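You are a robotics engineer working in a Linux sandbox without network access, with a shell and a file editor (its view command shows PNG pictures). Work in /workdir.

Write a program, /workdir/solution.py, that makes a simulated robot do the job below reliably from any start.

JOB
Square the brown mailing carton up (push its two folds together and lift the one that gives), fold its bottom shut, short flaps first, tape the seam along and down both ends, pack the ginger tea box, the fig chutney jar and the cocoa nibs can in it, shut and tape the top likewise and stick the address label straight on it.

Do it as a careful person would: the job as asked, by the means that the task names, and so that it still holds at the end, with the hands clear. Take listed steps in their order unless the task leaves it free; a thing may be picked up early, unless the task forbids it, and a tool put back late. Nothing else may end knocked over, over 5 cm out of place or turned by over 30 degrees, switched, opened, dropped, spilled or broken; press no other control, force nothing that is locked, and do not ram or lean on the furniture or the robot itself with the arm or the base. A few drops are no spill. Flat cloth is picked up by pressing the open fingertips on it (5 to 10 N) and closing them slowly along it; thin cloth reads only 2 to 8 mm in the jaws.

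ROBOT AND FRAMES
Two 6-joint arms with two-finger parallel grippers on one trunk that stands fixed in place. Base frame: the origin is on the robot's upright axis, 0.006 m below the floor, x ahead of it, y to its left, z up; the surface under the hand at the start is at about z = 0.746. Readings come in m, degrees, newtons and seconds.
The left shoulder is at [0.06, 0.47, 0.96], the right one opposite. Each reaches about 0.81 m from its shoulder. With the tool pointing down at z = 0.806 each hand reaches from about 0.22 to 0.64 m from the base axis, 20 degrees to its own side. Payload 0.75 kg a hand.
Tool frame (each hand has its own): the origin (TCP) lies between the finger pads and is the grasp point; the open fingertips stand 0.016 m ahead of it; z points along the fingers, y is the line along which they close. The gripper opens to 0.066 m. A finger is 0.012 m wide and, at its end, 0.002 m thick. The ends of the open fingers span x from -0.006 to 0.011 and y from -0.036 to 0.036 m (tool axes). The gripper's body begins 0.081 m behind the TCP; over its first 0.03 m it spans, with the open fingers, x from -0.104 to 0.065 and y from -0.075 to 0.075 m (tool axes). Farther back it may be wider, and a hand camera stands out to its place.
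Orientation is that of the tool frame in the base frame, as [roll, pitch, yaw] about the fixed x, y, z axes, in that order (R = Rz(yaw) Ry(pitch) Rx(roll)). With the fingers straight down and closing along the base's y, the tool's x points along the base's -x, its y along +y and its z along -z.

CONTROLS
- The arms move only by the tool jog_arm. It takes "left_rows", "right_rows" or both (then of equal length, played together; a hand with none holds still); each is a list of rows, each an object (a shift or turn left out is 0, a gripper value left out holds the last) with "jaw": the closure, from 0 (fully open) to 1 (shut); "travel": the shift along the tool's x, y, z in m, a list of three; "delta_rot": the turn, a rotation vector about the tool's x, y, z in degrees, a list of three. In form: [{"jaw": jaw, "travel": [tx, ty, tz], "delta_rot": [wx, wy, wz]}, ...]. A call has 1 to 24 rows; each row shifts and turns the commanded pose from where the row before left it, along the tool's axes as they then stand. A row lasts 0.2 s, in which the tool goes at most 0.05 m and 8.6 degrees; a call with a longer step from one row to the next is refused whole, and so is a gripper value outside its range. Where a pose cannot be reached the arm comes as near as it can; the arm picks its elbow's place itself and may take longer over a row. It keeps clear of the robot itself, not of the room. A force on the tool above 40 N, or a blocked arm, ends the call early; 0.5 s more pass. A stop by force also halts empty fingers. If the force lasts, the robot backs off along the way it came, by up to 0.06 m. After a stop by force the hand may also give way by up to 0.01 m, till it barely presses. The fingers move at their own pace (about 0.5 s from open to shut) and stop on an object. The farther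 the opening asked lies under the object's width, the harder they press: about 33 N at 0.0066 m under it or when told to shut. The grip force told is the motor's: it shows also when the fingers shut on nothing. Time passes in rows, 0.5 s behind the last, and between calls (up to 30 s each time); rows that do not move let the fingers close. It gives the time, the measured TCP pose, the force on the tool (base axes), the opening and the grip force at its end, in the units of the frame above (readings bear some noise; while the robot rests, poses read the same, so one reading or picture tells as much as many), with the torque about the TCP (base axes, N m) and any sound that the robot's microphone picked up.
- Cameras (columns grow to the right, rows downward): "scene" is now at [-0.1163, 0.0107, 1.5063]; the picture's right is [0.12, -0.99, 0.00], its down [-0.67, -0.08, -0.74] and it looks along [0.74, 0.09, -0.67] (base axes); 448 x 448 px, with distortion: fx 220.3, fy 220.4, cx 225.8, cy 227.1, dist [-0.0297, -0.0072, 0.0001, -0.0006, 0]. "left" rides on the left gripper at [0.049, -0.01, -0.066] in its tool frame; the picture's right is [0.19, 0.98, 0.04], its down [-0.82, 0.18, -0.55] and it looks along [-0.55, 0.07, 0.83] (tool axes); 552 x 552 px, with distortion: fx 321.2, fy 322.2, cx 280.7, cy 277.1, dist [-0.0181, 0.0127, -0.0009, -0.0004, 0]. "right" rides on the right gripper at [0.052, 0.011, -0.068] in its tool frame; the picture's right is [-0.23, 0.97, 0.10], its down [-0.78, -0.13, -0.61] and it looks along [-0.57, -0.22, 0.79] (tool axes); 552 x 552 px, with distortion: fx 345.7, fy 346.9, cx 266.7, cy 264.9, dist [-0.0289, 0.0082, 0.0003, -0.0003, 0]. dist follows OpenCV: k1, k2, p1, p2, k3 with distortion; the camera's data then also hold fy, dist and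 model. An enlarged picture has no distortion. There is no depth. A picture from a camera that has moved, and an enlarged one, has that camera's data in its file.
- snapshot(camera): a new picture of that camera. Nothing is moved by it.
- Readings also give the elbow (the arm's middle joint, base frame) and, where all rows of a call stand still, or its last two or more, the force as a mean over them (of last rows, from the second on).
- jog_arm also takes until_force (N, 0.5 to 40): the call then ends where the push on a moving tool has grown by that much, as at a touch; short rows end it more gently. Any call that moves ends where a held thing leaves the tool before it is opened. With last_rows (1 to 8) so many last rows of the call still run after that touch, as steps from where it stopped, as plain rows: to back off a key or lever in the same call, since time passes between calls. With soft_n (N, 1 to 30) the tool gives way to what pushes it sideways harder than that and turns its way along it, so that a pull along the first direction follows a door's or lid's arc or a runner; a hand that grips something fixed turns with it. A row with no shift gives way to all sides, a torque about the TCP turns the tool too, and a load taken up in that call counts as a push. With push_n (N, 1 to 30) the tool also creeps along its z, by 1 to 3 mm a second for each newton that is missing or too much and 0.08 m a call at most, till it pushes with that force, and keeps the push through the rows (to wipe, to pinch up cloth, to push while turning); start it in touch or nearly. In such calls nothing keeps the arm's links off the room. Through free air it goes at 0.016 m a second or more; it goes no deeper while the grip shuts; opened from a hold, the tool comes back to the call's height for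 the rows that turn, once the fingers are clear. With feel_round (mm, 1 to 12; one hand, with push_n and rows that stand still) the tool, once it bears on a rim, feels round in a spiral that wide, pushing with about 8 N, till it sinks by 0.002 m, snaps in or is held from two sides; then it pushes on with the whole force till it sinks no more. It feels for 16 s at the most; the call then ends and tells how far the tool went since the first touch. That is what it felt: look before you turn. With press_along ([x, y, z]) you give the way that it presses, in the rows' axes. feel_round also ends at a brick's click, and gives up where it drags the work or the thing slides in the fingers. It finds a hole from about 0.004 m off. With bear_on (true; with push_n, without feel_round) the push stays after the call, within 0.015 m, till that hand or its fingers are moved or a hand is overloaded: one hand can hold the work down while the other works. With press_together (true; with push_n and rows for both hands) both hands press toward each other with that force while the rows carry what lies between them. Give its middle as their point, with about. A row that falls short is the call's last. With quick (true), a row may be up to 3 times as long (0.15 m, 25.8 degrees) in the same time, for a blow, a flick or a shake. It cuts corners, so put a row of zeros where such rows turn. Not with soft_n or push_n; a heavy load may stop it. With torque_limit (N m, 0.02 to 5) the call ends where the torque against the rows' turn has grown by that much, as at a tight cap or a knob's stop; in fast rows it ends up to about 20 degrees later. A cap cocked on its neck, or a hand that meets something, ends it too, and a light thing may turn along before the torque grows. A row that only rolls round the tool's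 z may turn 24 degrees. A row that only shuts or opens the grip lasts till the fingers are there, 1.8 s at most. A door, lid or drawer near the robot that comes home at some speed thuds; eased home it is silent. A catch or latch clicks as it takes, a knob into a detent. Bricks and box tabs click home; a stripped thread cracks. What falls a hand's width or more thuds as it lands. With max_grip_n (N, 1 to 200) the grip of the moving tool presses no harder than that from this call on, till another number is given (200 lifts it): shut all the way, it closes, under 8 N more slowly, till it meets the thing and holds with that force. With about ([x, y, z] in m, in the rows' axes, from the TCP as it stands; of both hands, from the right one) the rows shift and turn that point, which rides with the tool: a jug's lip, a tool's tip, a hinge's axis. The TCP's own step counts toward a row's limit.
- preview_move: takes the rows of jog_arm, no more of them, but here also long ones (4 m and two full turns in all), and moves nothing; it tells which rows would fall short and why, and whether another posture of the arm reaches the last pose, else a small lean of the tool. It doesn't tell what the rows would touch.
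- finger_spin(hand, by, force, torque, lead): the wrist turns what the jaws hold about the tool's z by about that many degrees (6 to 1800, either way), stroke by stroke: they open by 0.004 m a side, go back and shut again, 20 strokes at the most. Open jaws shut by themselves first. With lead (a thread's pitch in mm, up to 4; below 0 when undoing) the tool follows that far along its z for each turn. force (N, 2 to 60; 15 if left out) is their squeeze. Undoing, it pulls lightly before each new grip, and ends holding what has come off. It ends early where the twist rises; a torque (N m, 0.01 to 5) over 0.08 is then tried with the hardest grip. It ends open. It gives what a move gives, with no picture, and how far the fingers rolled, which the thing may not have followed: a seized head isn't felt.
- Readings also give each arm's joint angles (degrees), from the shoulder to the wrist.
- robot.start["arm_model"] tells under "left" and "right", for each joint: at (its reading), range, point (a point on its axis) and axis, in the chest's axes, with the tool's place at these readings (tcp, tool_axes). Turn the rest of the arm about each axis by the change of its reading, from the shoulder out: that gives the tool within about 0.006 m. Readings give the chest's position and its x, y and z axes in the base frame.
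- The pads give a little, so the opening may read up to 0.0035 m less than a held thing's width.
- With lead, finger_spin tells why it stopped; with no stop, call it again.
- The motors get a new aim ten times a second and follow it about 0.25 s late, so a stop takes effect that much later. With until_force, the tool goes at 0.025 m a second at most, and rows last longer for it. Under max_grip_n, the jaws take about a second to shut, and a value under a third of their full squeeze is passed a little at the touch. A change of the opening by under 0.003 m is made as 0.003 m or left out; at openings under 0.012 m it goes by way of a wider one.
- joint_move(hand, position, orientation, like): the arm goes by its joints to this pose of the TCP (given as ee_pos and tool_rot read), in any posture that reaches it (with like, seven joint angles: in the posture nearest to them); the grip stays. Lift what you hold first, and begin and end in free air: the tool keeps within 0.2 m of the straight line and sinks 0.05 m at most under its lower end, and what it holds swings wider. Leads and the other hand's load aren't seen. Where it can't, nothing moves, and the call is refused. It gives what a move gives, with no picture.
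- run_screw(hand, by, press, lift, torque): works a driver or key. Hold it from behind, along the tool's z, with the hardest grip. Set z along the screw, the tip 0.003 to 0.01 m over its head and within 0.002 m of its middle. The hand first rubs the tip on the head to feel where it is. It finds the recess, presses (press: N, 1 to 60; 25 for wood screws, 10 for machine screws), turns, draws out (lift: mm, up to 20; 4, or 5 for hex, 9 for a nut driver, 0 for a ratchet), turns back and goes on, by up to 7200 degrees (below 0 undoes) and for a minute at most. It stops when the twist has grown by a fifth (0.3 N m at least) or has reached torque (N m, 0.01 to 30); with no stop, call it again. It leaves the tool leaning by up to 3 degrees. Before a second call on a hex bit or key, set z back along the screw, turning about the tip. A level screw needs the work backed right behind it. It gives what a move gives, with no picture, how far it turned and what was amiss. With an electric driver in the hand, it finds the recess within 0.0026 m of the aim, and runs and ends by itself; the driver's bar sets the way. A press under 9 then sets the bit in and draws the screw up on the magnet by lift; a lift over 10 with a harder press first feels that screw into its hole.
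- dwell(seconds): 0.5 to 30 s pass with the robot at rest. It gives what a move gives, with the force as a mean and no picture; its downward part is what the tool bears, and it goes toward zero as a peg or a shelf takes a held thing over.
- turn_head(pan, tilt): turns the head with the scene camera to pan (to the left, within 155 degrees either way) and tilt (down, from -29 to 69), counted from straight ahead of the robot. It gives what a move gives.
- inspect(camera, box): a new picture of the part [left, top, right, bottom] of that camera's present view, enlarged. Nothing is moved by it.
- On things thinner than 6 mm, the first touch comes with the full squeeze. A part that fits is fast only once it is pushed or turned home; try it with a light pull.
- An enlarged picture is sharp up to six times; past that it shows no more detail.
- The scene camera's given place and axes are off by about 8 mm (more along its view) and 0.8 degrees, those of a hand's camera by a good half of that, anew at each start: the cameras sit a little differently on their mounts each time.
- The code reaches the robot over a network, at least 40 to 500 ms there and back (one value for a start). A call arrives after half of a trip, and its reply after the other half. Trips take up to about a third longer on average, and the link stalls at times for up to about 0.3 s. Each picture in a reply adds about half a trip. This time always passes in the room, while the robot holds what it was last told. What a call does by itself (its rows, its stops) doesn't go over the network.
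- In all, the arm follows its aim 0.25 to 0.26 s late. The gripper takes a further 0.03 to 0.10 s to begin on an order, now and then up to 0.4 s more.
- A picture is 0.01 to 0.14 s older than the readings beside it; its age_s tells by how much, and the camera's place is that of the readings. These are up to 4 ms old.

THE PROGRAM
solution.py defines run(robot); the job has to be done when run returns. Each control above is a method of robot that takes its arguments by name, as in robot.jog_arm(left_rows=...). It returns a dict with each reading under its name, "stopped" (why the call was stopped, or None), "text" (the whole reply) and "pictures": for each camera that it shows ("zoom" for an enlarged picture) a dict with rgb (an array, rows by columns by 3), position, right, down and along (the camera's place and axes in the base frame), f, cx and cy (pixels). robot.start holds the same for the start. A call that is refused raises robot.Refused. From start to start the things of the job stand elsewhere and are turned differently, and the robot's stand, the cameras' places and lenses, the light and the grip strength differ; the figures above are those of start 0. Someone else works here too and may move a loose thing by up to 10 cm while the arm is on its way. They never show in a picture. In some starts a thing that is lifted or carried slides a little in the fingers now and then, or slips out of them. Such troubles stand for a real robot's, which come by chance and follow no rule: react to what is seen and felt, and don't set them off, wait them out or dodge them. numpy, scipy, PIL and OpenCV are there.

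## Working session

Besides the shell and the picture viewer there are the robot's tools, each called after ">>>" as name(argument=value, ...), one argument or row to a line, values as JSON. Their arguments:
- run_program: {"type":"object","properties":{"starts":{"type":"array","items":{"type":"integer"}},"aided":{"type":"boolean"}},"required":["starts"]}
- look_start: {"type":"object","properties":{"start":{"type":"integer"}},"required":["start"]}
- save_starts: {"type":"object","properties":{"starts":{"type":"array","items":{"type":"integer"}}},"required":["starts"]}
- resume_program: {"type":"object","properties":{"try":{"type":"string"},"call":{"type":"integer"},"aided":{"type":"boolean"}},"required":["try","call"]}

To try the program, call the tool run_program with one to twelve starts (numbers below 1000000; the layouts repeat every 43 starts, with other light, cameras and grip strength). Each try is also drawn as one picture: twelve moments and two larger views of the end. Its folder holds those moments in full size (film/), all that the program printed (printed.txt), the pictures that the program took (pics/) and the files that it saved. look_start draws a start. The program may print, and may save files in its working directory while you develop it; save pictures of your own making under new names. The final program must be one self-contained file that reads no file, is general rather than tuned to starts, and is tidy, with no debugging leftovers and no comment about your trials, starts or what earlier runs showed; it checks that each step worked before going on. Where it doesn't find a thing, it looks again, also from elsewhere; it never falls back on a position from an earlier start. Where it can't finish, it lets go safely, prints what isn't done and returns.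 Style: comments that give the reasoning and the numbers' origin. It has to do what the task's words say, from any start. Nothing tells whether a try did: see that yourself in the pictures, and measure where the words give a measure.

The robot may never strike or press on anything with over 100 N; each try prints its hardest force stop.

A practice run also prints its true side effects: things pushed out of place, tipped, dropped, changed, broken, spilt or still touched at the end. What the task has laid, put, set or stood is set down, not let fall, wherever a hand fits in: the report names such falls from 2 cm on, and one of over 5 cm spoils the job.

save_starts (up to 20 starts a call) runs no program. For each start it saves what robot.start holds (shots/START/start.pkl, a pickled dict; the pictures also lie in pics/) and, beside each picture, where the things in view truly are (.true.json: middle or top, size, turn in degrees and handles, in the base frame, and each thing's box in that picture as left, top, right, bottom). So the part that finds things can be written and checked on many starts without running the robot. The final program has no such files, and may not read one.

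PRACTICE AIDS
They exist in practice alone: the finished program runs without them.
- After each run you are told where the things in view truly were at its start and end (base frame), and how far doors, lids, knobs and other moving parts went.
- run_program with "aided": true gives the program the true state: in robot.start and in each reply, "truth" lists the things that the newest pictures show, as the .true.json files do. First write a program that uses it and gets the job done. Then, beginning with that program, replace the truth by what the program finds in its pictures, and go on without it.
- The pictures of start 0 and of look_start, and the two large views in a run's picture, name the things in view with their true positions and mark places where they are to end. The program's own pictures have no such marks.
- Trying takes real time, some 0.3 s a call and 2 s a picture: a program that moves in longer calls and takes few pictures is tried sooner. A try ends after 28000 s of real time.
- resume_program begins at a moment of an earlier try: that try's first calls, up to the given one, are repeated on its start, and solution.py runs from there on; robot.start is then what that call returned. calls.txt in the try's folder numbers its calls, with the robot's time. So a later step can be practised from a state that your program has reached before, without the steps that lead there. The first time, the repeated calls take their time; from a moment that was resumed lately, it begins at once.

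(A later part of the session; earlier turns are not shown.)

```bash
cd /workdir && sed -n 1,60p solution.py && echo ... && tail -n 120 solution.py; ls; ls -d runs/* 2>/dev/null | tail -15
```

```text
"""Squares up a flat mailing carton, shuts and tapes its bottom, packs three goods, shuts and
tapes its top and labels it.

Lengths are in m, angles in degrees and forces in N, in the base frame unless said otherwise.
Sizes of the robot come from its description and arm model; sizes of the carton, the tape gun
and the label feeder are those of the articles, measured in calibrated pictures.

From top to bottom: geometry, the arms, pictures, finding things, calibration, the hands' poses
for each step, choosing where to work, and the job.
"""
import contextlib
import copy
import functools
import itertools
from types import SimpleNamespace

import cv2
import numpy as np
from scipy.spatial.transform import Rotation


class Trouble(Exception):
    """A step cannot be done, or did not work."""


class Astray(Trouble):
    """An arm did not take the posture that was meant."""


# ---------------------------------------------------------------------------------- geometry

X, Y, Z = np.eye(3)
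ZERO = np.zeros(3)
norm = np.linalg.norm
ramp = np.interp


def vec(*values):
    return np.array(values, float)


def unit(v):
    return v / (norm(v, axis=-1, keepdims=True) + 1e-12)


def sin(angle):
    return np.sin(np.radians(angle))


def cos(angle):
    return np.cos(np.radians(angle))


def atan2(y, x):
    return np.degrees(np.arctan2(y, x))


def wrapped(angle, period=360):
    return (angle + period / 2) % period - period / 2

...
            if right.height > heights[-2] - .009:
                rig.go(right, pose, step=.005)
        whole = all(checks) and 'snap' not in rig.sounds
        # This way round the gun has up to 10 degrees of play in the jaws. The hand takes that up
        # by turning, till the roller is felt to bear; less will do where the tape is heard.
        play = 0
        for pose, firm in zip(runs['left end'], (2.4, 3.6, 3.6)):
            rig.sounds = ''
            for play in np.arange(play, 12, 1.5):
                rig.go(right, Pose(pose.p, pose.R @ turn('z', -play), pose.push), step=.005)
                if right.felt(frame.R @ X) > (1.2 if rig.sounds else firm):
                    break
        if not rig.sounds.endswith('snap'):
            self.roll_tape(runs['cut'], 'snap')
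        rig.go(right, *runs['away'], step=.012)
        rig.go(left, above(left.aim, .05))
        return whole

    def tape(self):
        def reach(frame):
            return self.right.choose([joined(taping(frame, rim, self.grasp))], BODY).margin

        scene, rim = self.scene, self.see_flaps().rim
        if self.attempt in (1, 2) and reach(self.work.pose) < -.004:     # the gun sat farther out in the jaws than planned
            self.work.pose @= Pose(X * .008)
        self.settle(.025 if reach(scene.carton.pose) > 0 else .005)
        self.take_gun()
        self.gauge_gun()
        if self.grasp.p[2] > SAGGED.p[2] + .012:
            raise Trouble('the gun has slid out to the fingertips')
        if self.lay_strip():
            self.sealed = rim
        scene.carton = Thing('carton', taped_carton, taped_room, scene.carton.pose, 20, rim=(rim, rim), skew=(82, 98))
        self.persist(functools.partial(self.return_gun, scene.gun.pose if scene.goods else self.gun_home))
        scene.park(self.left)
        scene.find(scene.carton)
        # A further strip adds to the ones before; it is not worth it for the last few millimetres.
        if self.sealed != rim or scene.taped_down() < .046 - .004 * self.attempt:
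            raise Trouble('the tape does not run along the seam and down both ends')

    def pack(self):
        scene, right = self.scene, self.right
        good = scene.goods[0]
        self.settle(.035)
        if good.turned:
            self.draw_out(good)
        grasps = packing_grasps(good)
        if right.choose(good.pose @ descents(grasps), BODY + scene.blocks(good), width=WIDE).margin < .002:
            self.bring(good)
        scene.park(self.left)
        grasp = self.pick(right, good, grasps)
        self.put_down(right, good, scene.carton.pose @ packing(good.name, grasp), .008, scene.carton)
        scene.goods.remove(good)
        scene.find(scene.carton)

    def take_label(self):
        rig, scene, left = self.rig, self.scene, self.left
        carton, feeder = scene.carton, scene.feeder

        def margin(choice):
            spot, pinch = choice
            others = BODY + scene.blocks(carton, feeder)
            # The hand comes down past the carton's left end, and the lightest touch would shift it.
            take = left.choose(feeder.pose @ peeling(pinch), others + carton.blocks(spot @ Pose(X * -.008)), width=LABEL_JAWS)
            put = left.choose(spot @ [labelling(pinch)], others + feeder.blocks(), width=0)
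            return min(.008, take.margin, put.margin) - .003 * (spot is not carton.pose)

        scene.park(left)
        if self.work.feeder is not self.feeder_home:    # back, but a little short, as the carton stands close by
            self.persist(lambda: self.shove_feeder(self.feeder_home @ Pose(X * -.015)))
        scene.find(feeder)
        aside = [carton.pose @ Pose(shift) for shift in lattice((.012, .025), (0, -.02), (0,)) if self.attempt % 2 == 0]
        spot, self.pinch = max(itertools.product([carton.pose, *aside], PINCHES), key=margin)
        if spot in aside:
            self.work.pose = spot
            self.settle(0)
        way = self.enter(left, feeder.pose @ peeling(self.pinch), LABEL_JAWS, [feeder], .004)
        rig.go(left, *way[1:3], step=.006)
        rig.jaws(left, 0)
        rig.go(left, *way[3:], step=.005)
        left.hold(LABEL_BALLS)

    def label(self):
        rig, scene, left, right = self.rig, self.scene, self.left, self.right
        if not len(left.load):
            self.take_label()
        way, frame = self.enter_carton(left, [labelling(self.pinch)]), scene.carton.pose
        if scene.look(scene.feeder, scene.feeder.pose).quality > SURE:      # its outline includes the label
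            left.hold()
            raise Trouble('the label has stayed on the feeder')
        self.enter_carton(right, [[dabbing(.11, .09), dabbing(-.05)]], .045)
        self.make_sure()
        rig.go(left, *way[1:4], step=.004)
        rig.go(right, *frame @ [dabbing(.01, .03), dabbing(.01, .01), dabbing(.01)], step=.008)
        rig.go(left, above(way[3], .005), width=.014)
        left.hold()
        rig.go(left, *way[4:], step=.006)
        # Stroking would take the light carton along, so the label is dabbed down.
        rig.go(right, *frame @ [dabbing(x, height) for x in (.01, .03, .048, -.01, -.03, -.048) for height in (.01, 0, .01)],
               step=.008)
        for arm in (right, left):
            scene.park(arm)
        scene.find(scene.carton)
        place = scene.carton.pose @ LABEL_PLACE
        seen = scene.look(Thing('label', label, None, place, 20), place, .03, 20)
        if seen.quality < SURE or abs(seen.pose.yaw - scene.carton.pose.yaw) > 6:
            raise Trouble('the label is not to be seen straight on the carton')


def run(robot):
    job = Job(robot)
    stages = job.stages()
    try:
        while stages:
            job.persist(stages[0][1])
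            del stages[0]
        print('The carton is packed, taped and labelled.')
    except Trouble as trouble:
        job.let_go()
        print(f'Stopped, as {trouble}. Not done: {", ".join(name for name, _ in stages)}.')
__pycache__
dev
old
pics
runs
shots
solution.py
src
start0
study
tools
runs/132_start267
runs/132_start268
runs/132_start269
runs/132_start271
runs/132_start272
runs/133_start30
runs/133_start31
runs/133_start32
runs/133_start33
runs/133_start34
runs/133_start35
runs/133_start36
runs/133_start37
runs/133_start38
runs/133_start39
```

```bash
cd /workdir && for s in 30 31 32 33 34 35 36 37 38 39; do echo "== $s"; cat runs/133_start$s/printed.txt; done; ls runs/133_start35
```

```text
== 30
Trying again, as the tape does not run along the seam and down both ends.
Trying again, as the tape does not run along the seam and down both ends.
The carton is packed, taped and labelled.
== 31
The carton is packed, taped and labelled.
== 32
The carton is packed, taped and labelled.
== 33
Trying again, as the tape does not run along the seam and down both ends.
Trying again, as a move was stopped: stopped in row 9 (left hand): the force on the tool passed its limit at 40 N (the readings are from after the stop); the commanded pose is now the measured one.
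Trying again, as the tape does not stick.
The carton is packed, taped and labelled.
== 34
The carton is packed, taped and labelled.
== 35
Trying again, as the jaws did not close on the fig chutney jar.
Trying again, as a move was stopped: stopped in row 8 (right hand): the held thing left the tool; the commanded pose is now the measured one.
Trying again, as the tape gun is not to be seen as it should be.
Trying again, as the tape gun is not to be seen as it should be.
Trying again, as the tape gun is not to be seen as it should be.
Stopped, as the tape gun is not to be seen as it should be. Not done: tape the bottom, lay the carton down, set it upright, pack the ginger tea box, pack the cocoa nibs can, pack the fig chutney jar, fold the top shut, tape the top, stick the label on, put the tape gun back.
== 36
The carton is packed, taped and labelled.
== 37
Trying again, as the tape does not run along the seam and down both ends.
Trying again, as a move was stopped: stopped in row 5 (left hand): the held thing left the tool; the commanded pose is now the measured one.
Trying again, as a move was stopped: stopped in row 6 (right hand): the held thing left the tool; the commanded pose is now the measured one.
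Trying again, as a move was stopped: stopped in row 5 (left hand): the held thing left the tool; the commanded pose is now the measured one.
The carton is packed, taped and labelled.
== 38
Trying again, as the right hand has no room or no reach for its way.
The carton is packed, taped and labelled.
== 39
Trying again, as the tape does not run along the seam and down both ends.
Trying again, as a move was stopped: stopped in row 8 (right hand): the held thing left the tool; the commanded pose is now the measured one.
Trying again, as the tape does not run along the seam and down both ends.
Trying again, as the tape does not run along the seam and down both ends.
The carton is packed, taped and labelled.
calls.txt
film
film.png
pics
printed.txt
solution.py
```

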